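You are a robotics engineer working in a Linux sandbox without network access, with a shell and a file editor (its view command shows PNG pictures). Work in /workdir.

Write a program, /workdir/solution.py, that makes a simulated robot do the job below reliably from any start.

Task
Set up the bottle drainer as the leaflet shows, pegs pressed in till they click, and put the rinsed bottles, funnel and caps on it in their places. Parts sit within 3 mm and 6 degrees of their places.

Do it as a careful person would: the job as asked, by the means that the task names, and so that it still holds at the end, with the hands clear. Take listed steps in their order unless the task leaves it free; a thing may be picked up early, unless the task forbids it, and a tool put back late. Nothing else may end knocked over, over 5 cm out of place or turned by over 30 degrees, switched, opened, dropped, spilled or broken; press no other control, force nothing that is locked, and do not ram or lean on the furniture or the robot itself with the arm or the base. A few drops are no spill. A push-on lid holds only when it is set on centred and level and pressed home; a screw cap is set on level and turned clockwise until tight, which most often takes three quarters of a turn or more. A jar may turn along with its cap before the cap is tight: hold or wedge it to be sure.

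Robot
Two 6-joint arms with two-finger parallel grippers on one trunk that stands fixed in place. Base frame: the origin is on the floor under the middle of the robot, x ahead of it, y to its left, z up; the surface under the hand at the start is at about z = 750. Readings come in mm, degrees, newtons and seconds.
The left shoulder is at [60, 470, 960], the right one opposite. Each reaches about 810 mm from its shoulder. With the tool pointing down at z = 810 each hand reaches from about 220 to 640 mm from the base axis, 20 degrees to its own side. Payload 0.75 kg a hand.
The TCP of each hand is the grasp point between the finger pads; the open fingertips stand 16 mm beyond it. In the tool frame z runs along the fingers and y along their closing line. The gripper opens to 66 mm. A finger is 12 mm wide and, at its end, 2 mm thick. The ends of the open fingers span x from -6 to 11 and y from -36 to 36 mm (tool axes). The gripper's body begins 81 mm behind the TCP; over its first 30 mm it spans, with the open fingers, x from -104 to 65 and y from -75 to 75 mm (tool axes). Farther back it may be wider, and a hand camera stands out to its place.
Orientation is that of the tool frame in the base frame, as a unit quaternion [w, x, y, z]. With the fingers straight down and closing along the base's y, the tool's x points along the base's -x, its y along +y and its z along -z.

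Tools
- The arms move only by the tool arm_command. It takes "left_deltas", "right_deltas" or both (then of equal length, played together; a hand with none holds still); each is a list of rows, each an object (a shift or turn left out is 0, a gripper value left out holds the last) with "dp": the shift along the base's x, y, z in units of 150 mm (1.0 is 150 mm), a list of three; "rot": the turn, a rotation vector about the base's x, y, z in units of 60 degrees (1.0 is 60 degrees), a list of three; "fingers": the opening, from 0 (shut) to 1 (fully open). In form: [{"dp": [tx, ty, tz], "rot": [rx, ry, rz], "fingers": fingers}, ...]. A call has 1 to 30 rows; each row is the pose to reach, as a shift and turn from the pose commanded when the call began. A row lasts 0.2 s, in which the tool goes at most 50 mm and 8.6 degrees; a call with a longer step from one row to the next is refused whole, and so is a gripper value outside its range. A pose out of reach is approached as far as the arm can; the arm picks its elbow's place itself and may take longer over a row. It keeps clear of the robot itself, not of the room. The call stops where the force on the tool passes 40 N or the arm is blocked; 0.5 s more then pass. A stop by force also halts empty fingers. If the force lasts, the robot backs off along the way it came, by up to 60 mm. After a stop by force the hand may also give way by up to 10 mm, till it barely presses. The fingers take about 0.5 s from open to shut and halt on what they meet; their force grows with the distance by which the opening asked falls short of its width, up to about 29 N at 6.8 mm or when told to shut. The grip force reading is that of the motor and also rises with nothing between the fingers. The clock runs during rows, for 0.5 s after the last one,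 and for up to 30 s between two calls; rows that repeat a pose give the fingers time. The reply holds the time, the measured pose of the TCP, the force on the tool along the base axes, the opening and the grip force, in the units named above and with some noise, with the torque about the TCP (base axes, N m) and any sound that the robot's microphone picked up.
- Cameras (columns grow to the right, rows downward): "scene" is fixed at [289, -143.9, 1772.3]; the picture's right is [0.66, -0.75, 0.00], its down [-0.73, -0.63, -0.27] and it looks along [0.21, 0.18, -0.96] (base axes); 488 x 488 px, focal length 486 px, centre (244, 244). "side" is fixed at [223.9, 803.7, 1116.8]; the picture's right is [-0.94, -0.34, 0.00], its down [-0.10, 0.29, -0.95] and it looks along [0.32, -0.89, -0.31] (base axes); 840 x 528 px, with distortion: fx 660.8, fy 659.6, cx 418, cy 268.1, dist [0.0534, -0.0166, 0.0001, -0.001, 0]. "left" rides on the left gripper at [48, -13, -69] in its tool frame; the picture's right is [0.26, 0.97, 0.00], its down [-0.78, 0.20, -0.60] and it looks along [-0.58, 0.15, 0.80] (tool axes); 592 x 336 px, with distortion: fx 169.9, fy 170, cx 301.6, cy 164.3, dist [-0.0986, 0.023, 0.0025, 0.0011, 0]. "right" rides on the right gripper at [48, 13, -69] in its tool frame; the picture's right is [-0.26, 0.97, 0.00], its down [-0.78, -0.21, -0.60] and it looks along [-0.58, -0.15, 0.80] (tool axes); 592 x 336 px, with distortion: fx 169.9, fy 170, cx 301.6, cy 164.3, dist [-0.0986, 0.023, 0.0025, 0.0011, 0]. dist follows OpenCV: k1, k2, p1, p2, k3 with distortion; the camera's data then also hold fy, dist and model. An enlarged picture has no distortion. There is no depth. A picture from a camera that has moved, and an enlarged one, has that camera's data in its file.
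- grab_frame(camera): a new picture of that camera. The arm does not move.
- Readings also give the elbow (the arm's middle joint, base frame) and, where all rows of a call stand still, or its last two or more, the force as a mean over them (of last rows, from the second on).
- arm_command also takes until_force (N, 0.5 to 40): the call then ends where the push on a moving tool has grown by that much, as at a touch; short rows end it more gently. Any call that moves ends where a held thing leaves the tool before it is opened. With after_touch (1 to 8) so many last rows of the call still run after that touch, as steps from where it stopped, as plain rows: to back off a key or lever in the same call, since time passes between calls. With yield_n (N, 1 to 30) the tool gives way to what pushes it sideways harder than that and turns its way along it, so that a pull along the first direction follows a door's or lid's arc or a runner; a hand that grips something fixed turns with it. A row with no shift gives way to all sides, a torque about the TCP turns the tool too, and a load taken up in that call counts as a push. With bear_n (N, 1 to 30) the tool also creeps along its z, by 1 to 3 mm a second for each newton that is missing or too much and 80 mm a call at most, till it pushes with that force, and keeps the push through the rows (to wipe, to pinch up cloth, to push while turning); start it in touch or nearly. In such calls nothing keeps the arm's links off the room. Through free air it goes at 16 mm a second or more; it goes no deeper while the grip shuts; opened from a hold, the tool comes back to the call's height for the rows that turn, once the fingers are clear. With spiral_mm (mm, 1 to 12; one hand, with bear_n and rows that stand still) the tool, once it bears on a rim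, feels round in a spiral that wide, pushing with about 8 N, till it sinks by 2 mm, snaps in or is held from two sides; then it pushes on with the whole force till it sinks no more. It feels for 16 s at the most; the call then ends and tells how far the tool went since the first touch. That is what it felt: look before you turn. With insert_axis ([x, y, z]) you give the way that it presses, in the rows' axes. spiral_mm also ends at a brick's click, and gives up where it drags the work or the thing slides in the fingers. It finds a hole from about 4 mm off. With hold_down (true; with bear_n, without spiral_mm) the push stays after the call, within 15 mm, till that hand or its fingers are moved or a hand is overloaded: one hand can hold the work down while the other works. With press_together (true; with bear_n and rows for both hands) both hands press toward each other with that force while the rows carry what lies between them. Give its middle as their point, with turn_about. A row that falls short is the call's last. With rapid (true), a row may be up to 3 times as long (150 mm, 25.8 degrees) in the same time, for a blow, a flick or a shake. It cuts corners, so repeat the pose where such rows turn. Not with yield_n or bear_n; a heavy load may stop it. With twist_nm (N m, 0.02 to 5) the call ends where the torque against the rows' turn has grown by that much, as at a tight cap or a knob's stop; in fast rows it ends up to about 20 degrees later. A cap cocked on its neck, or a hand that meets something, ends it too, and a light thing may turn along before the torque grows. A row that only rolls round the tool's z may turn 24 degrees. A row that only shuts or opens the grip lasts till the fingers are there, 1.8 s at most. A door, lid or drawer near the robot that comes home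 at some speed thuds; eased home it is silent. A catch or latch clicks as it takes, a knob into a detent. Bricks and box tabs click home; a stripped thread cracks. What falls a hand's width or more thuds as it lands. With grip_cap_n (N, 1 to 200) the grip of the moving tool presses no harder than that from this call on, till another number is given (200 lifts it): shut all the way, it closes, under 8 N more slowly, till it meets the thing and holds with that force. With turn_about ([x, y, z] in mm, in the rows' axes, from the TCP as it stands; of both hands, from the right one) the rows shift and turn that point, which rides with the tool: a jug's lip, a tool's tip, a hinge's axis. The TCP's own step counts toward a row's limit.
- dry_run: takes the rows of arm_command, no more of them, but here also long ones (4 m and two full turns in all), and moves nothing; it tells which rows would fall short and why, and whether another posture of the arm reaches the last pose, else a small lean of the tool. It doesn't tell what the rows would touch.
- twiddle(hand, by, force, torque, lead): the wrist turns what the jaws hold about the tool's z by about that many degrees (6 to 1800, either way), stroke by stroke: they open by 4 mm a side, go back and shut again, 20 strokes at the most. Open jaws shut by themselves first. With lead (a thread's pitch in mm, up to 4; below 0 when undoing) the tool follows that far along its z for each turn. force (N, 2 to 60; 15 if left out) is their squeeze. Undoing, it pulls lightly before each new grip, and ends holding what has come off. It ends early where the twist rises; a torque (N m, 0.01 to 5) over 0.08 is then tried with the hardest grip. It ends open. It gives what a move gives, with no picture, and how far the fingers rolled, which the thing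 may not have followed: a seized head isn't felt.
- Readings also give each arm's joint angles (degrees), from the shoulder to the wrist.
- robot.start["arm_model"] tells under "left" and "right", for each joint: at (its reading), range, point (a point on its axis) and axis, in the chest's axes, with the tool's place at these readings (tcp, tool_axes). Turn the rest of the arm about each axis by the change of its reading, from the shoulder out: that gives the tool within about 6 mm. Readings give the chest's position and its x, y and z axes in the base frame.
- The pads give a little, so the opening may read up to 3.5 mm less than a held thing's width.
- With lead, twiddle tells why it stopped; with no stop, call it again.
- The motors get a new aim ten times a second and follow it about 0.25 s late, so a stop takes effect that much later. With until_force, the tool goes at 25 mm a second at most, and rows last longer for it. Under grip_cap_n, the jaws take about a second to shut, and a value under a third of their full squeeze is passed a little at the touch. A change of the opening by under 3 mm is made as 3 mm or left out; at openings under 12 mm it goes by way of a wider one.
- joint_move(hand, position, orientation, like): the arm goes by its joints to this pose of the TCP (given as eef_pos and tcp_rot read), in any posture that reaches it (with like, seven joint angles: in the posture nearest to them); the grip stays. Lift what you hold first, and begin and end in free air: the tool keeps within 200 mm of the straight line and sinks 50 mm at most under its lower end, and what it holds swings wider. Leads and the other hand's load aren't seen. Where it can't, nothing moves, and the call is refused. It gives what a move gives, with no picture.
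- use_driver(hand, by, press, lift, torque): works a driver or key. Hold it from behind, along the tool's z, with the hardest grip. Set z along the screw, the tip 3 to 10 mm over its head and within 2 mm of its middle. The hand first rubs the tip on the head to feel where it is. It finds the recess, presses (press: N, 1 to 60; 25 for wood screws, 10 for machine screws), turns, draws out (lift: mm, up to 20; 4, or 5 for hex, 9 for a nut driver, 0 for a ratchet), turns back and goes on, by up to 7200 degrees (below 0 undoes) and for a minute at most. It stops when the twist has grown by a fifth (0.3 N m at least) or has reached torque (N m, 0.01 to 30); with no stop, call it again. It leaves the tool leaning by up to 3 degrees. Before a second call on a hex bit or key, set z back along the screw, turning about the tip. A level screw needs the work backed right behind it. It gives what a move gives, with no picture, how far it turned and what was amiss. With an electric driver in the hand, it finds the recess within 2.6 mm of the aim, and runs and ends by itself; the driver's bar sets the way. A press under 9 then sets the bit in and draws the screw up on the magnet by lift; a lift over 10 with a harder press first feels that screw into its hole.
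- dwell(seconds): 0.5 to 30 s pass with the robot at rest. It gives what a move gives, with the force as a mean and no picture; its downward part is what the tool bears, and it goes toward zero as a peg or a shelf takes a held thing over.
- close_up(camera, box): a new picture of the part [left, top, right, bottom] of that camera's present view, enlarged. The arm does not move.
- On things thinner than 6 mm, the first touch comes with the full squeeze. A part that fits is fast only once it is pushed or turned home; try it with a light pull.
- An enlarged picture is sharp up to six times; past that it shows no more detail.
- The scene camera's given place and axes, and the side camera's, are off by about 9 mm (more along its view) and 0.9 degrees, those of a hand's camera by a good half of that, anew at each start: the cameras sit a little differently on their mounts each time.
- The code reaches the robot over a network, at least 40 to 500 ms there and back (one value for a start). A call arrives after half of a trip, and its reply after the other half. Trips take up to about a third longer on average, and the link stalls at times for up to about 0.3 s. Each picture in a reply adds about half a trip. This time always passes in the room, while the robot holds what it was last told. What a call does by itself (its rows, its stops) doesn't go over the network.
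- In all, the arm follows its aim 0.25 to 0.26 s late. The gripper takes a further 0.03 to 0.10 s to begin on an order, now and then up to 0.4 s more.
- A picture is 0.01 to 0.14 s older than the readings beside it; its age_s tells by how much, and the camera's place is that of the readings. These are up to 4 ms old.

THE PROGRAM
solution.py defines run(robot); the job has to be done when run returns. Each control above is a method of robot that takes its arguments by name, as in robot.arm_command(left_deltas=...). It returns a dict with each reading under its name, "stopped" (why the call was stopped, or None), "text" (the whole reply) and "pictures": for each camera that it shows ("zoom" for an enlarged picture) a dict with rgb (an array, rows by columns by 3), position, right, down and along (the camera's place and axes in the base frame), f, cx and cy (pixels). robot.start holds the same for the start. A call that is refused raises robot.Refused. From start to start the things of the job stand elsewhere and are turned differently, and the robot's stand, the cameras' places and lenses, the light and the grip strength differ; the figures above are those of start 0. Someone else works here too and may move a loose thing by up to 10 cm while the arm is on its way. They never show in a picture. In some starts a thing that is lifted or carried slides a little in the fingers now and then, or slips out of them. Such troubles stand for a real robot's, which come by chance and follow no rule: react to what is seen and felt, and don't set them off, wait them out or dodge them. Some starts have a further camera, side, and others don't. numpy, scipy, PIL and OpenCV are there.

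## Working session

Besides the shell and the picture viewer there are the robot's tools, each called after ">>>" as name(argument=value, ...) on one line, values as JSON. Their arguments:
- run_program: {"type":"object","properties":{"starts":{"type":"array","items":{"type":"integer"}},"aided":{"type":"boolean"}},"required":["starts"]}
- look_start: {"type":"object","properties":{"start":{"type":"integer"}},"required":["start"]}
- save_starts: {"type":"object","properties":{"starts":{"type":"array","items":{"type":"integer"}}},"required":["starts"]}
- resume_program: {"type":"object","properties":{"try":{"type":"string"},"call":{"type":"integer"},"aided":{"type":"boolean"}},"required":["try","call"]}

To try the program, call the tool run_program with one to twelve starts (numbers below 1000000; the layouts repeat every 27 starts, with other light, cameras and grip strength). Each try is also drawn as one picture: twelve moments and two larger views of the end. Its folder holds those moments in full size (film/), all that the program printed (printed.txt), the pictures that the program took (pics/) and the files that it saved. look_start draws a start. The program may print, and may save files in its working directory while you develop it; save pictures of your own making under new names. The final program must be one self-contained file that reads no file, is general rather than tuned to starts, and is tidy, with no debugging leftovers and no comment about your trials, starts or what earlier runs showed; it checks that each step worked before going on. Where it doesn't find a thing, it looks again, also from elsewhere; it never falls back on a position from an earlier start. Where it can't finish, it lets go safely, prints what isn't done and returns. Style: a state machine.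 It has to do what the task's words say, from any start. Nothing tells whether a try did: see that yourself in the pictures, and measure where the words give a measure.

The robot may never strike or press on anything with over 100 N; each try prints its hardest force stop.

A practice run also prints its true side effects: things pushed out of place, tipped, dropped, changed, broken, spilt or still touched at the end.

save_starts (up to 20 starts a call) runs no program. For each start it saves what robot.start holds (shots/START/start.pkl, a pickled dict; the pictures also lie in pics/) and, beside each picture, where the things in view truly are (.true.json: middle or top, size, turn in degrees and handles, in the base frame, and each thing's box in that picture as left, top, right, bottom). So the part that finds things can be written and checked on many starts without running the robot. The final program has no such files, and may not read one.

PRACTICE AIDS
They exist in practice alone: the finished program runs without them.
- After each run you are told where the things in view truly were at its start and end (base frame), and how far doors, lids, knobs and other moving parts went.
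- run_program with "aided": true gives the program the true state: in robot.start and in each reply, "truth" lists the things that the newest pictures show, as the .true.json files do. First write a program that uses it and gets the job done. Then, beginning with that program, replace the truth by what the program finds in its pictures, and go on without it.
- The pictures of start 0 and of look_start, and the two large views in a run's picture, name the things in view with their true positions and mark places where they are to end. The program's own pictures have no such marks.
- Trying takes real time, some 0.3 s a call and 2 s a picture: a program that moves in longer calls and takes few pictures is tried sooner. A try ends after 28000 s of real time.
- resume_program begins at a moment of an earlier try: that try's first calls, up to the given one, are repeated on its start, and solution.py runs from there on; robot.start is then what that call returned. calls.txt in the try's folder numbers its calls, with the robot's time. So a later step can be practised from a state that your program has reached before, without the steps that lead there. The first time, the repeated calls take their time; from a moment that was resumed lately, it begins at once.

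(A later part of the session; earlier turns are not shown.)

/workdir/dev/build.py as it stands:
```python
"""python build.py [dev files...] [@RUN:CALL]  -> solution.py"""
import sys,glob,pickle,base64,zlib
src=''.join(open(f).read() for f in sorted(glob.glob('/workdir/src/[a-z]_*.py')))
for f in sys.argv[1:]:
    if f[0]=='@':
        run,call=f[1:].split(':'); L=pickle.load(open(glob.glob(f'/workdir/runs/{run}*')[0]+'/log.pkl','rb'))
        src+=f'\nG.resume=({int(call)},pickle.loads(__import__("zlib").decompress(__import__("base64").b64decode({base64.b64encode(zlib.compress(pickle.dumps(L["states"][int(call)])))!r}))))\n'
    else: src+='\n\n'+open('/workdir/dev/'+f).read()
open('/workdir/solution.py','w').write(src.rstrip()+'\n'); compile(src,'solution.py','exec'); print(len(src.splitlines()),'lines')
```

```bash
cd /workdir/dev; export OMP_NUM_THREADS=1 OPENBLAS_NUM_THREADS=1; python build.py hooks.py all.py; wc -l ../src/*.py ../solution.py; cat all.py; cat hooks.py
```

```text
2051 lines
   104 ../src/a_geometry.py
   209 ../src/b_shapes.py
   247 ../src/c_vision.py
   261 ../src/d_arm.py
   447 ../src/e_plan.py
   206 ../src/f_eyes.py
   458 ../src/g_job.py
  2051 ../solution.py
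  3983 total
run=dev(machine)
# ---- development hooks
import pickle,time,traceback,os
np.set_printoptions(precision=2,suppress=True,linewidth=200)
class G: fits=[]; views=[]; calls=[]; job=None; t=0; n=0; truth={}; resume=None; lines=[]; summary=[]; most=12; loud=False
class Spy:
    def __init__(s,r): s.r=r; s.start=r.start; s.Refused=r.Refused
    def __getattr__(s,name):
        def call(**kw):
            G.n+=1; r=getattr(s.r,name)(**kw); G.t=r.get('time',G.t)
            if r.get('truth'): G.truth=r['truth']
            if name in('arm_command','joint_move'):
                extra=[l for l in r['text'].split('\n') if not l.startswith(('left','right','time','chest'))]
                if any(extra): say('  reply:',' | '.join(extra))
            else: G.pic=r.get('pictures')
            return r
        return call
def say(*a):
    G.lines.append('[%d %.0f] '%(G.n,G.t)+' '.join(map(str,a)))
    if G.loud or os.environ.get('LOUD'): print(G.lines[-1],flush=True)
_look=Eyes.look
def look(s,camera,*a,**k):
    v=_look(s,camera,*a,**k); v.id=len(G.views)
    G.views.append(dict(n=G.n,camera=camera,jpg=cv2.imencode('.png',v.raw)[1],lens=v.lens,q={h:x.q.copy() for h,x in s.arms.items()},opening={h:x.opening for h,x in s.arms.items()},truth=G.truth,pose=v.pose.copy()))
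    return v
Eyes.look=look
_fit=Fit.__init__
def fit(s,views,shape,colour,guess,spread,about=None,reach=6.,squeeze=np.eye(4),floor=0.):
    _fit(s,views,shape,colour,guess,spread,about,reach,squeeze,floor)
    name=[k for k,v in globals().items() if v is shape][0]
    G.fits.append(dict(n=G.n,views=[(v.id,v.pose.copy(),cv2.imencode('.png',np.minimum(v.clear,65535).clip(0).astype(np.uint16))[1],G.job.eyes.white[v.camera].copy()) for v in views],shape=name,colour=colour,guess=guess,spread=spread,about=about,reach=reach,floor=floor,doubts=[v.doubt for v in views],squeeze=squeeze,far=s.last,pose=s.pose,support=s.support,seen=s.seen))
    say('    fit#%d'%(len(G.fits)-1),name,colour,[v.camera for v in views],'sup %.2f/%d'%(s.support,s.seen),change(guess@shift(shape.middle),s.pose@shift(shape.middle)).round(1))
Fit.__init__=fit
_send=Arm.send
def send(s,path,opening=None,**k):
    a0=s.aim.copy(); _send(s,path,opening,**k)
    G.calls.append(dict(n=G.n,t=G.t,h=s.name,path=np.array(path),a0=a0,aim=s.aim.copy(),q=s.q.copy(),way=s.way.copy(),trim=s.trim.copy(),opening=s.opening,held=s.held and s.held.name,F=s.reply[s.name+'_ft_force'],M=s.reply[s.name+'_wrist_torque'],who=traceback.extract_stack()[-2].name))
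Arm.send=send
_settle=Arm.settle
def settle(s,tool,*a,**k):
    n=G.n; _settle(s,tool,*a,**k); say('    settle',s.name,G.n-n,'err',change(tool,s.tool()),'q',s.q.round(0))
Arm.settle=settle
def state_of(j):
    return dict(arms={a.name:{k:getattr(a,k) for k in('errors','mount','aim','way','trim','grip')}|{'held':a.held and a.held.name,'engaged':a.engaged is not None} for a in j.arms},
      deck=j.room.deck,centre=j.room.centre,solids={k:[(s.pose,s.half,s.radius) for s in getattr(j.room,k)] for k in('backdrop','trays')},
      things={t.name:(t.pose,t.seat,t.slot,t.done,t.tries,t.clicked) for t in j.room.things},scene=j.eyes.scene,white=dict(j.eyes.white),thing=j.thing and j.thing.name,arm=j.arm and j.arm.name,
      extra={k:v for k,v in vars(j).items() if isinstance(v,(np.ndarray,float,int))})
def restore(j,st):
    for a in j.arms:
        d=dict(st['arms'][a.name]); h=d.pop('held'); vars(a).update(d); a.errors=np.r_[a.errors,np.zeros(17-len(a.errors))]; a.held=h and thing(h); a.engaged=thing(st['thing']).shape if a.engaged else None
    j.room.deck=st['deck']; j.room.centre=st['centre']; j.eyes.scene=st['scene']; j.eyes.white=st['white']; vars(j).update(st['extra'])
    for k,v in st['solids'].items(): setattr(j.room,k,[Solid(*s) for s in v])
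    for t in j.room.things: t.pose,t.seat,t.slot,t.done,t.tries,t.clicked=st["things"][t.name]
    j.thing=st['thing'] and thing(st['thing']); j.arm=st['arm'] and getattr(j,st['arm'])
STATES={}
def mark(name):
    STATES[G.n]=pickle.loads(pickle.dumps(dict(state_of(G.job),state=name)))
def dump(): pickle.dump(dict(views=G.views,fits=G.fits,calls=G.calls,states=STATES),open('log.pkl','wb'))
def thing(name): return [t for t in G.job.room.things if t.name==name][0]
def desc(g):
    z=g[:3,Z]; p=at(g@shift(1.5,0,6)); return 'h%.0f tilt%.0f head%.0f roll%d'%(p[Z],np.degrees(np.arccos(-z[Z])),np.degrees(np.arctan2(z[Y],z[X])),0 if g[Z,X]<=0 else 180)
def machine(j,stop=None):
    state=getattr(j,G.resume[1]['state']) if G.resume else j.start
    while state:
        name=state.__name__; mark(name)
        if stop and stop(j,name): break
        if name!='choose': say('==',name,j.thing and j.thing.name,j.arm and j.arm.held and j.arm.name+' '+desc(inv(j.arm.grip)) or '','cpu %.0f'%time.process_time())
        try: state=state()
        except (Trouble,j.left.robot.Refused) as trouble:
            say('TROUBLE',name,j.thing and j.thing.name,trouble); G.summary.append(f'{G.n} {name} {j.thing and j.thing.name}: {trouble}')
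            state=j.recover if j.troubles<G.most else None
        if name=='check' and j.thing.seat is not None:
            say('  seat',untwist(inv(j.thing.place)@j.thing.seat),'miss',np.array(j.thing.miss()))
            if not j.thing.done or state==j.straighten: G.summary.append(f'{G.n} redo {j.thing.name} {np.array(j.thing.miss())}')
        if name=='survey': say('  found',' '.join(t.name+str(carry(t.pose,[t.shape.middle])[0].round().astype(int)) if t.pose is not None else t.name+'?' for t in j.room.things if t.seat is None and t.slot is None))
        if name=='calibrate': say('  errors',j.right.errors,j.left.errors,'deck',at(j.room.deck),yaw(j.room.deck))
def dev(body):
    def run(robot):
        spy=Spy(robot)
        if G.resume:
            G.n=G.resume[0]; spy.start=dict(spy.dwell(seconds=.5)); spy.start['pictures']={c:spy.grab_frame(camera=c)['pictures'][c] for c in('scene','left','right')}
        G.job=Job(spy)
        if G.resume: restore(G.job,G.resume[1])
        try: body(G.job)
        except Exception: traceback.print_exc(file=__import__('sys').stdout); G.summary.append(traceback.format_exc()[-400:])
        finally:
            dump(); open('trace.txt','w').write('\n'.join(G.lines)+'\n')
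            print('SUMMARY done %d/18;'%sum(t.done for t in G.job.room.things),' | '.join(G.summary)[:1500])
    return run
_measure=Job.measure
def measure(j,*x):
    r=_measure(j,*x); a=j.arm; say('  measure slide %.1f'%r,'offset',j.offset().round(1),'top',j.offset([0,0,j.thing.shape.top])[:2].round(1),'turn',change(j.tool_for(np.eye(4)),a.tool())[3:].round(1)); return r
Job.measure=measure
_steer=Arm.steer
def steer(s,tool,*a,**k): _steer(s,tool,*a,**k); say('    steer',s.name,'err',change(tool,s.tool()))
Arm.steer=steer
_push=Arm.push
def push(s,aims,point,forces): _push(s,aims,point,forces); say('    push',forces[-1],'offset',G.job.offset(),'F',s.reply[s.name+'_ft_force'])
Arm.push=push
_close=Arm.close
def close(s,*a,**k):
    r=_close(s,*a,**k); say('    gripped',s.name,s.opening,'N',s.reply[s.name+'_finger_force']); return r
Arm.close=close
_creep=Arm.creep
def creep(s,tool,point,*a,**k):
    n=G.n; e=lambda:change(tool@shift(point),s.tool()@shift(point)); e0=e(); _creep(s,tool,point,*a,**k); say('    creep',G.n-n,e0[:3].round(1),'->',e().round(1))
Arm.creep=creep
_fetching=Room.fetching
def fetching(s,*a):
    m,p=_fetching(s,*a); say('    plan cost %.1f'%m.cost,m.arm.name,desc(m.grip),'passing' if p else ''); return m,p
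Room.fetching=fetching
_seated=Eyes.fit_seated
def seated(s,views,t):
    f=_seated(s,views,t); say('    seated',t.name,'sup %.2f/%d'%(f.support,f.seen),untwist(inv(s.room.deck@t.place)@f.pose).round(1)); return f
Eyes.fit_seated=seated
```

```bash
cd /workdir/src; cat g_job.py
```

```text
# ---------------------------------------------------------------- the job

STRAIGHT_DOWN = np.array([0, 0, -1.0])
MOST_TRIES, MOST_TROUBLES, MOST_REVIEWS = 8, 40, 3
WELL_SET, TOLERANCE, AMISS = (2.2, 4), (3, 6), (4, 8)       # mm and degrees


def above(height):
    return shift(0, 0, height)


class Job:
    """The state machine. Each state is a method that returns the next one."""

    def __init__(self, robot):
        self.arms = self.right, self.left = Arm(robot, 'right'), Arm(robot, 'left')
        self.right.partner, self.left.partner = self.left, self.right
        self.room = Room(leaflet())
        self.eyes = Eyes(robot, self.arms, self.room)
        self.thing = self.arm = None
        self.calibrated, self.too_far, self.drop = False, False, 0.0
        self.troubles = self.reviews = 0

    # ---- getting about

    def parking(self, arm):
        return arm.joints(shift(250, 590 * arm.side, 1090) @ aimed(0, 0))

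    def park(self, arm):
        if np.abs(arm.q - self.parking(arm)).max() > 5:
            arm.trim = np.zeros(6)
            arm.follow(route(self.room, arm, self.parking(arm))[0] + [self.parking(arm)])

    def way_to(self, arm, q, opening=None, ahead=()):
        """Waypoints to a posture; an idle hand makes room for it and for the postures ahead."""
        if not np.isfinite(q).all():
            raise Trouble(f'the {arm.name} arm cannot reach there')
        path, spare = route(self.room, arm, q, opening)
        near = min(gap_between(arm.balls(posture), arm.partner.balls()) for posture in (q, *ahead))
        if (spare < 0 or near < 30) and not arm.partner.held:
            self.park(arm.partner)
            path, spare = route(self.room, arm, q, opening)
        if spare < -20:
            raise Trouble(f'there is no free way for the {arm.name} arm')
        arm.trim = np.zeros(6)
        return path

    def travel(self, arm, q, opening=None):
        arm.follow(self.way_to(arm, q, opening) + [q] * 3, opening)

    def approach(self, arm, tool, goal, opening=None):
        """Travels to a pose and comes to rest there, ready to go on toward a goal."""
        path = self.way_to(arm, arm.joints(tool), opening, arm.joints(between(tool, goal, 2)))
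        onward = at(goal) - at(tool)
        arm.settle(tool, 15 * onward / norm(onward), rounds=1, path=path, opening=opening)

    def station(self, watcher, postures):
        """Takes an idle hand to the first of some postures to which the way is free."""
        for q in postures[:8]:
            if np.abs(q - watcher.q).max() < 4:
                return
            path, spare = route(self.room, watcher, q, OPEN)
            if spare >= 0:
                return watcher.follow(path + [q] * 3, OPEN)
        self.park(watcher)

    # ---- handling

    def close_on(self, arm, pose, grip):
        """Slides the fingers round the thing and closes them, which brings it to the middle between them."""
        thing, tool = self.thing, pose @ grip
        arm.engaged = thing.shape
        arm.steer(tool @ shift(0, 0, -30))
        arm.steer(tool)
        if at(inv(tool) @ arm.tool())[Z] < -1.5:
            arm.steer(tool)
        if norm(at(arm.tool()) - at(tool)) > 7:
            raise Trouble(f'the fingers do not get round the {thing.name}')
        if not arm.close(thing.shape):
            raise Trouble(f'the fingers did not close on the {thing.name}')
        arm.held, arm.grip = thing, twist(untwist(inv(arm.tool()) @ tool) * [1, 0, 1, 0, 1, 0]) @ inv(grip)
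        self.arm, thing.pose, thing.seat, thing.slot = arm, None, None, None

    def release(self, arm, distance=STANDOFF):
        """Opens the fingers and draws them back from what they are round."""
        arm.open(max(arm.opening, loose(arm.engaged)), rows=2)
        arm.held = arm.engaged = None
        arm.glide(-distance * arm.tool()[:3, Z])

    def put_down(self, tool):
        arm = self.arm
        self.approach(arm, above(LIFT) @ tool, tool)
        arm.settle(above(LIFT) @ tool, 12 * STRAIGHT_DOWN)
        arm.steer(tool)
        self.thing.pose = arm.load()
        self.release(arm)

    def place(self):
        return self.room.deck @ self.thing.place

    def tool_for(self, pose):
        """The tool's pose that gives the held thing a pose from its place."""
        return self.place() @ pose @ inv(self.arm.grip)

    def offset(self, point=(0, 0, 0), pose=np.eye(4)):
        """How far a point of the held thing is from where a pose from its place would have it."""
        return (carry(inv(self.place()) @ self.arm.load(), [point]) - carry(pose, [point]))[0]

    def regrip(self, arm, fit):
        """Takes from a fit how the thing sits in the fingers, and tells by how much it has slid."""
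        if fit.support < SURE:
            raise Trouble(f'the {self.thing.name} is not to be made out in the fingers')
        slide = self.thing.shape.apart(fit.pose, arm.load())
        arm.grip = inv(arm.tool()) @ fit.pose
        return slide

    def measure(self, spread=IN_HAND):
        """Finds where the deck is and how the thing sits in the fingers."""
        arm, thing = self.arm, self.thing
        if not arm.holds(thing.shape):
            raise Trouble(f'the {thing.name} has left the fingers')
        return self.regrip(arm, self.eyes.fit_held(self.eyes.compare(arm, thing, arm.load()), arm, spread))

    def centre(self, pose, point, within, spread=IN_HAND):
        """Brings the held thing to a pose from its place, till the pictures have a point of it right."""
        arm = self.arm
        for leeway in (1, 1, 1.3, 1.6, 2):
            miss = change(arm.tool(), self.tool_for(pose))
            if norm(miss[:3]) > 3.5 or norm(miss[3:]) > 1.2:
                arm.steer(self.tool_for(pose), 4)
            arm.creep(self.tool_for(pose), carry(arm.grip, [point])[0], .6 * within)
            if self.measure(spread) < 2.5 * leeway and norm(self.offset(point, pose)[:2]) < within * leeway:
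                return
        raise Trouble(f'the {self.thing.name} does not come to rest over its place')

    # ---- the states that prepare

    def start(self):
        for arm in self.arms:
            arm.rest_at(arm.q - [0, 12, 0, 0, 0, 0])
            arm.follow([self.parking(arm) - [0, 12, 0, 0, 0, 0], self.parking(arm)], OPEN)
        return self.survey

    def survey(self):
        """Finds the drainer, the trays and the parts in the scene camera's pictures."""
        for arm in self.arms:
            self.park(arm)
        if not self.eyes.find_drainer('scene'):
            arm = self.left if self.right.held else self.right
            self.station(arm, overlooks(self.room, arm, WORKPLACE[0], STRAIGHT_DOWN))
            if not self.eyes.find_drainer(arm.name):
                raise Trouble('the drainer is not to be seen')
            self.park(arm)
        self.eyes.find_parts()
        if not self.calibrated:
            return self.calibrate
        return self.draw_near if self.too_far and self.troubles < 3 else self.choose

    def calibrate(self):
        """Each hand's camera looks at the deck from several postures, which shows its arm's errors."""
        eyes, room, sightings, deck = self.eyes, self.room, [], self.room.deck
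        for arm in self.arms:
            self.park(arm.partner)
            q, _ = lookouts(room, arm, at(deck), (230, 290, 360), 42)
            count = 0
            for posture in telling_postures(arm, q, deck, 6):
                self.travel(arm, posture, OPEN)
                doubt = 18 if count > 1 else 45
                view = eyes.look(arm.name, around(DRAINER, deck, doubt))
                fit = eyes.search_deck(view, at(deck), (doubt + 10,) * 2, yaw(deck) + np.arange(-8, 9, 4),
                                       [20, 20, 15, 4, 4, 5])
                if fit.support > .7:
                    doubts = fit.doubts + np.diag([.3, .3, .3, .05, .05, .05]) ** 2
                    sightings.append((arm, arm.q, inv(view.pose) @ fit.pose, np.linalg.cholesky(inv(doubts)).T))
                    deck, misses = fit_errors(self.arms, sightings, deck)
                    count += 1
            if count < 4 or (misses > 5 + 2 * self.troubles).sum() > 1:
                raise Trouble(f'the {arm.name} camera did not see the drainer well')
        correction = deck @ inv(room.deck)
        eyes.scene = correction @ eyes.scene
        room.move(correction)
        self.calibrated, self.too_far = True, room.deck[X, 3] + max(room.deck[Y, 3], 0) > 550
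        return self.draw_near if self.too_far else self.choose

    def draw_near(self):
        """Pulls a drainer that stands at the end of the arms' reach a little nearer, by its front wall."""
        arm, room = self.right, self.room
        tilts, rolls = grid([15, 22, 30, 38, 45], [0, 180]).T
        tools = shift(np.outer(8.5 * np.sin(np.radians(tilts)) - 5.5, [0, 0, 1])) @ aimed(90, tilts, rolls)
        tools = room.deck @ shift(-93, 0, 0) @ tools @ shift(-1.5, 0, -16)
        tool = tools[np.argmin(strain(arm.joints(above(LIFT) @ tools)) + tilts / 100)]
        self.approach(arm, above(LIFT) @ tool, tool, 26)
        arm.settle(above(LIFT) @ tool, 12 * STRAIGHT_DOWN)
        arm.engaged = DRAINER
        arm.steer(tool)
        if not arm.close(DRAINER):
            raise Trouble('the fingers did not close on the wall of the drainer')
        self.too_far = False
        arm.glide(-44 * room.deck[:3, X], pace=4)
        arm.ease()
        self.release(arm)
        return self.survey

    # ---- the states that bring a part

    def choose(self):
        """Goes on with the first part of the leaflet that is not in its place."""
        if self.arm and self.arm.held:
            return self.align if self.thing.tries < MOST_TRIES and self.troubles < MOST_TROUBLES else self.put_aside
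        due = [thing for thing in self.room.things if not thing.done and thing.tries < MOST_TRIES
               and (thing.base is None or thing.base.done) and self.troubles < MOST_TROUBLES]
        self.thing = due[0] if due else None
        if self.thing is None:
            return self.review if self.reviews < MOST_REVIEWS else self.finish
        if self.thing.seat is None:
            self.room.allot(self.thing)
        return self.seek if self.room.pose(self.thing) is None else self.fetch

    def seek(self):
        """Looks with the hands' cameras for a thing that the scene camera has not shown."""
        thing, eyes = self.thing, self.eyes
        for arm, name in ((self.right, 'right'), (self.right, 'middle'), (self.left, 'left'), (self.left, 'middle')):
            self.station(arm, overlooks(self.room, arm, eyes.bounds(name).mean(1), STRAIGHT_DOWN))
            region = eyes.region(name, arm.name)
            thing.pose = eyes.search([region], thing, False, .7)
            thing.pose = eyes.search([region], thing, True, .7) if thing.pose is None else thing.pose
            if thing.pose is not None:
                return self.fetch
        raise Trouble(f'the {thing.name} is not to be seen')

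    def fetch(self):
        """Looks at the thing from close by, takes it and lifts it."""
        thing, room = self.thing, self.room
        guess, lift = room.pose(thing), LIFT if thing.seat is None else hover_height(thing) + 8
        (_, arm, grip, _), passing = room.fetching(self.arms, thing)
        self.approach(arm, guess @ grip @ shift(0, 0, -STANDOFF), guess @ grip, roomy(thing.shape))
        fit = self.eyes.fit_loose([self.eyes.look(arm.name, around(thing.shape, guess, 12))], thing, guess)
        if fit.support < SURE:
            thing.seat = None
            raise Trouble(f'the {thing.name} is not where it was')
        self.close_on(arm, fit.pose, grip)
        arm.glide([0, 0, lift])
        return self.passing() if passing else self.align

    def passing(self):
        return self.relay if self.thing.shape is FUNNEL else self.hand_over

    def hand_over(self):
        """One hand gives the thing to the other in the air."""
        thing, giver, taker = self.thing, self.arm, self.arm.partner
        first = Move(0, giver, inv(giver.grip))
        pose, grip = self.room.meeting(thing, first, self.room.onward_grips(thing, first))
        self.travel(giver, giver.joints(pose @ first.grip))
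        tool = giver.load() @ grip
        self.approach(taker, tool @ shift(0, 0, -2 * STANDOFF), tool, roomy(thing.shape))
        taker.steer(giver.load() @ grip @ shift(0, 0, -STANDOFF), 10)
        views = [self.eyes.look(arm.name, around(thing.shape, giver.load(), 12)) for arm in (giver, taker)]
        views[0].doubt, views[1].doubt = (.3, .1), ARMS_APART
        fit = self.eyes.fit_held(views, giver)
        if self.regrip(giver, fit) > 12:
            raise Trouble(f'the {thing.name} has slid in the fingers')
        self.close_on(taker, fit.last, grip)
        self.release(giver, 2 * STANDOFF)
        return self.align

    def relay(self):
        """One hand leaves the thing on the table for the other."""
        arm = self.arm
        self.put_down(self.room.relay(self.thing, Move(0, arm, inv(arm.grip)),
                                      self.room.final_grips(arm.partner, self.thing)))
        return self.fetch

    def put_aside(self):
        """Lays a thing that cannot be set as it is held on a free spot."""
        self.put_down(self.room.aside(self.arm))
        return self.survey

    # ---- the states that set a part

    def align(self):
        """Brings the held thing to rest straight over its place."""
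        arm, thing, room = self.arm, self.thing, self.room
        shape, hover = thing.shape, hover_height(thing)
        cost, _, grip, self.drop = room.sets(arm, thing, inv(arm.grip)[None])[0]
        if not np.isfinite(cost):
            thing.tries += 1
            return self.passing() if thing.tries % 3 else self.put_aside
        arm.grip = inv(grip)
        ways = np.array([self.tool_for(above(height)) for height in (hover + 12, hover / 2, self.drop)])
        self.approach(arm, ways[0], ways[-1])
        axis = carry(ways @ arm.grip, np.outer(np.linspace(0, shape.top, 4), [0, 0, 1]))
        self.station(arm.partner, outposts(room, arm, ways, axis))
        if self.measure() > 12:
            raise Trouble(f'the {thing.name} has slid in the fingers')
        if shape is RAIL:
            return self.lay
        self.centre(above(hover), [0, 0, shape.corners[:, Z].min()], 1.0 if shape.kind == 'peg' else 2.0)
        return self.press if shape.kind == 'peg' else self.lower

    def press(self):
        """Presses a peg home, till it is heard to snap in."""
        arm, thing = self.arm, self.thing
        arm.sounds, point = '', at(self.place())
        aims = arm.commands(arm.line(arm.tool(), self.tool_for(above(4)), 3))
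        arm.push(np.r_[aims, aims[[-1] * 3]], point, [0] * len(aims) + [2, 3, 3])
        entered = self.offset()[Z] < 9.5
        for forces in ([6, 8, 10, 12, 12], [14, 16, 16], [18, 20, 22, 22]) if entered else ():
            if 'snap' not in arm.sounds:
                arm.push(aims[-1], point, forces)
        arm.ease()
        if 'snap' not in arm.sounds:
            raise Trouble(f'the {thing.name} did not snap in')
        thing.clicked = True
        return self.let_go

    def lay(self):
        """Lets the rail down into its trough, a corner first."""
        arm, way = self.arm, rail_way(self.arm.side)
        self.centre(way[0], [0, 0, 0], 1.2)
        arm.steer(self.tool_for(way[1]), 3)
        tools = self.tool_for(way)
        lines = [arm.line(first, second, 2) for first, second in zip(tools[1:], tools[2:])]
        arm.follow(np.concatenate([np.r_[line, line[-1:]] for line in lines]))
        arm.push(arm.aim, at(self.place()), [1, 2, 3, 3])
        seated = self.offset()[Z] < 3.5
        arm.ease()
        if not seated:
            raise Trouble(f'the {self.thing.name} did not go down into its trough')
        return self.let_go

    def lower(self):
        """Brings a bottle, the funnel or a cap down over its peg or stud."""
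        arm, thing, hover = self.arm, self.thing, hover_height(self.thing)
        for height in (hover - 24, self.drop + 40, self.drop + 12) if thing.shape is not CAP else ():
            if self.drop < height < self.offset()[Z] - 2:
                arm.steer(self.tool_for(above(height)))
                if thing.shape.kind == 'bottle' and height == hover - 24:
                    self.measure()
                if self.offset()[Z] > height + 7 or norm(self.offset()[:2]) > 7:
                    raise Trouble(f'the {thing.name} did not go down over its peg')
        return self.set_down

    def set_down(self):
        """The last millimetres: nothing guides a bottle or a cap, so it is centred by sight."""
        arm, thing = self.arm, self.thing
        if thing.shape is CAP:
            self.centre(above(3), [0, 0, thing.shape.top], 1.0)
        elif thing.shape is not FUNNEL:
            self.centre(above(4), [0, 0, thing.shape.top], 1.0, STEADY)
        if self.offset()[Z] > self.drop + 4.5:
            arm.steer(self.tool_for(above(self.drop + 2)))
        if self.offset()[Z] > self.drop + 7:
            raise Trouble(f'the {thing.name} did not go down into its place')
        return self.let_go

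    def let_go(self):
        arm, thing = self.arm, self.thing
        off = level(inv(self.place()) @ arm.load(), 0)
        thing.seat = thing.place @ (off if thing.shape.soft else np.eye(4))
        self.release(arm)
        return self.check

    def check(self):
        """Looks at how the thing sits, now that it is let go."""
        thing, room = self.thing, self.room
        thing.done = thing.clicked
        views = self.eyes.compare(self.arm, thing, room.pose(thing))
        fit = self.eyes.fit_seated(views, thing)
        if fit.support < SURE:
            if thing.clicked:
                return self.choose
            thing.seat = None
            raise Trouble(f'the {thing.name} is not in its place')
        thing.seat = inv(room.deck) @ fit.pose
        if thing.within(WELL_SET if thing.tries < 3 and thing.shape is not FUNNEL else TOLERANCE):
            thing.done = True
            return self.choose
        thing.tries += 1
        if thing.clicked:
            return self.straighten if thing.tries < 4 else self.choose
        return self.adjust if thing.shape.soft and thing.miss()[0] < 14 and thing.tries < MOST_TRIES else self.choose

    def adjust(self):
        """Takes a bottle or cap that sits askew once more, without lifting it off its peg or stud."""
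        arm, thing = self.arm, self.thing
        self.close_on(arm, self.room.pose(thing), inv(arm.grip))
        arm.glide([0, 0, 6], 3)
        if thing.shape is not CAP:
            arm.steer(self.tool_for(above(10)), 3)
            arm.steer(self.tool_for(above(hover_height(thing) - 30)))
        self.measure()
        return self.lower

    def straighten(self):
        """Takes a peg that leans in its hole by its tip and stands it upright."""
        arm, grip = self.arm, inv(self.arm.grip)
        self.close_on(arm, self.room.pose(self.thing), above(self.thing.shape.top - 13 - grip[Z, 3]) @ grip)
        self.measure()
        arm.creep(self.tool_for(np.eye(4)), [0, 0, 0], .5)
        return self.let_go

    # ---- the states that end

    def review(self):
        """Looks over the drainer from both sides, for a part that has been shifted since it was set."""
        room, eyes = self.room, self.eyes
        self.reviews += 1
        for arm in self.arms:
            self.station(arm, overlooks(room, arm, at(room.deck), [.55, -.5 * arm.side, -.67]))
        views = eyes.compare(self.right, room.things[0], room.deck @ room.things[0].place)
        tops = [thing for thing in room.things if thing.done and not thing.clicked and thing.shape is not RAIL]
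        for thing in tops:
            fit = eyes.fit_seated(views, thing)
            if fit.support > .75:
                thing.seat = inv(room.deck) @ fit.pose
                thing.done = thing.within(AMISS)
            elif fit.support < .5 and fit.seen > 40:
                thing.seat, thing.done, thing.tries = None, False, thing.tries + 1
        return self.finish if all(thing.done for thing in tops) else self.survey

    def recover(self):
        """After a step that failed: frees the hands, then looks anew."""
        arm, thing = self.arm, self.thing
        self.troubles += 1
        if thing:
            thing.tries += 1
        for hand in self.arms:
            if hand.engaged and not (hand is arm and hand.held and not thing.clicked and hand.close(thing.shape)):
                self.release(hand)
        if thing and thing.clicked and thing.seat is None:
            thing.seat = thing.place
        found = self.room.deck is not None and self.eyes.find_drainer('scene')
        if not (arm and arm.held):
            return self.survey
        offset, hover = self.offset(), hover_height(thing)
        if norm(offset[:2]) < 60 and offset[Z] < hover + 5:
            arm.glide([0, 0, hover + 12 - offset[Z]])
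        return self.choose if found else self.survey

    def finish(self):
        for arm in self.arms:
            if arm.engaged:
                self.release(arm)
            self.park(arm)


def run(robot):
    job = Job(robot)
    state, failures = job.start, 0
    while state and failures < MOST_TROUBLES + 10:
        try:
            state = state()
        except (Trouble, robot.Refused) as trouble:
            print(f'{state.__name__}: {trouble}')
            failures += 1
            state = job.recover if failures < MOST_TROUBLES + 6 else job.finish
    undone = [thing.name for thing in job.room.things if not thing.done]
    print('Not done: ' + ', '.join(undone) if undone else 'The drainer is set up and loaded.')
```

```bash
cd /workdir/dev; export OMP_NUM_THREADS=1 OPENBLAS_NUM_THREADS=1; time python sim.py 13 2>&1 | tail -15
```

```text
SIM grasp yellow bottle [-0.83 -0.12 36.34]
SIM grasp yellow bottle [ 0.46  0.32 70.55]
SIM set yellow bottle [-0.31 -0.27  3.68] yaw -0.1 tilt 0.2
SIM grasp cap 1 [ 0.01  0.66 13.5 ]
SIM set cap 1 [0.01 0.1  2.85] yaw 130.9 tilt 0.7
SIM grasp cap 2 [-0.81  0.21 13.5 ]
SIM set cap 2 [0.13 0.42 3.35] yaw 43.4 tilt 1.1
SIM grasp cap 3 [-0.28  0.35 13.73]
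SIM set cap 3 [-0.2  -0.01  3.22] yaw 88.9 tilt 5.5
SIM grasp cap 4 [-0.02  0.41 13.7 ]
SIM set cap 4 [0.58 0.49 3.41] yaw 119.9 tilt 1.9
SIM grasp cap 5 [ 0.28  0.44 13.84]
SIM set cap 5 [-0.61 -0.24  3.45] yaw 148.5 tilt 4.5
SUMMARY done 18/18; 144 redo cap rail [2.26 0.23] | 495 align cap 2: the cap 2 is not to be made out in the fingers | 503 align cap 2: the cap 2 is not to be made out in the fingers
SIM end: time 946 calls 601 cpu 77; unplaced []
real	1m18.064s
user	1m17.234s
sys	0m0.920s
```

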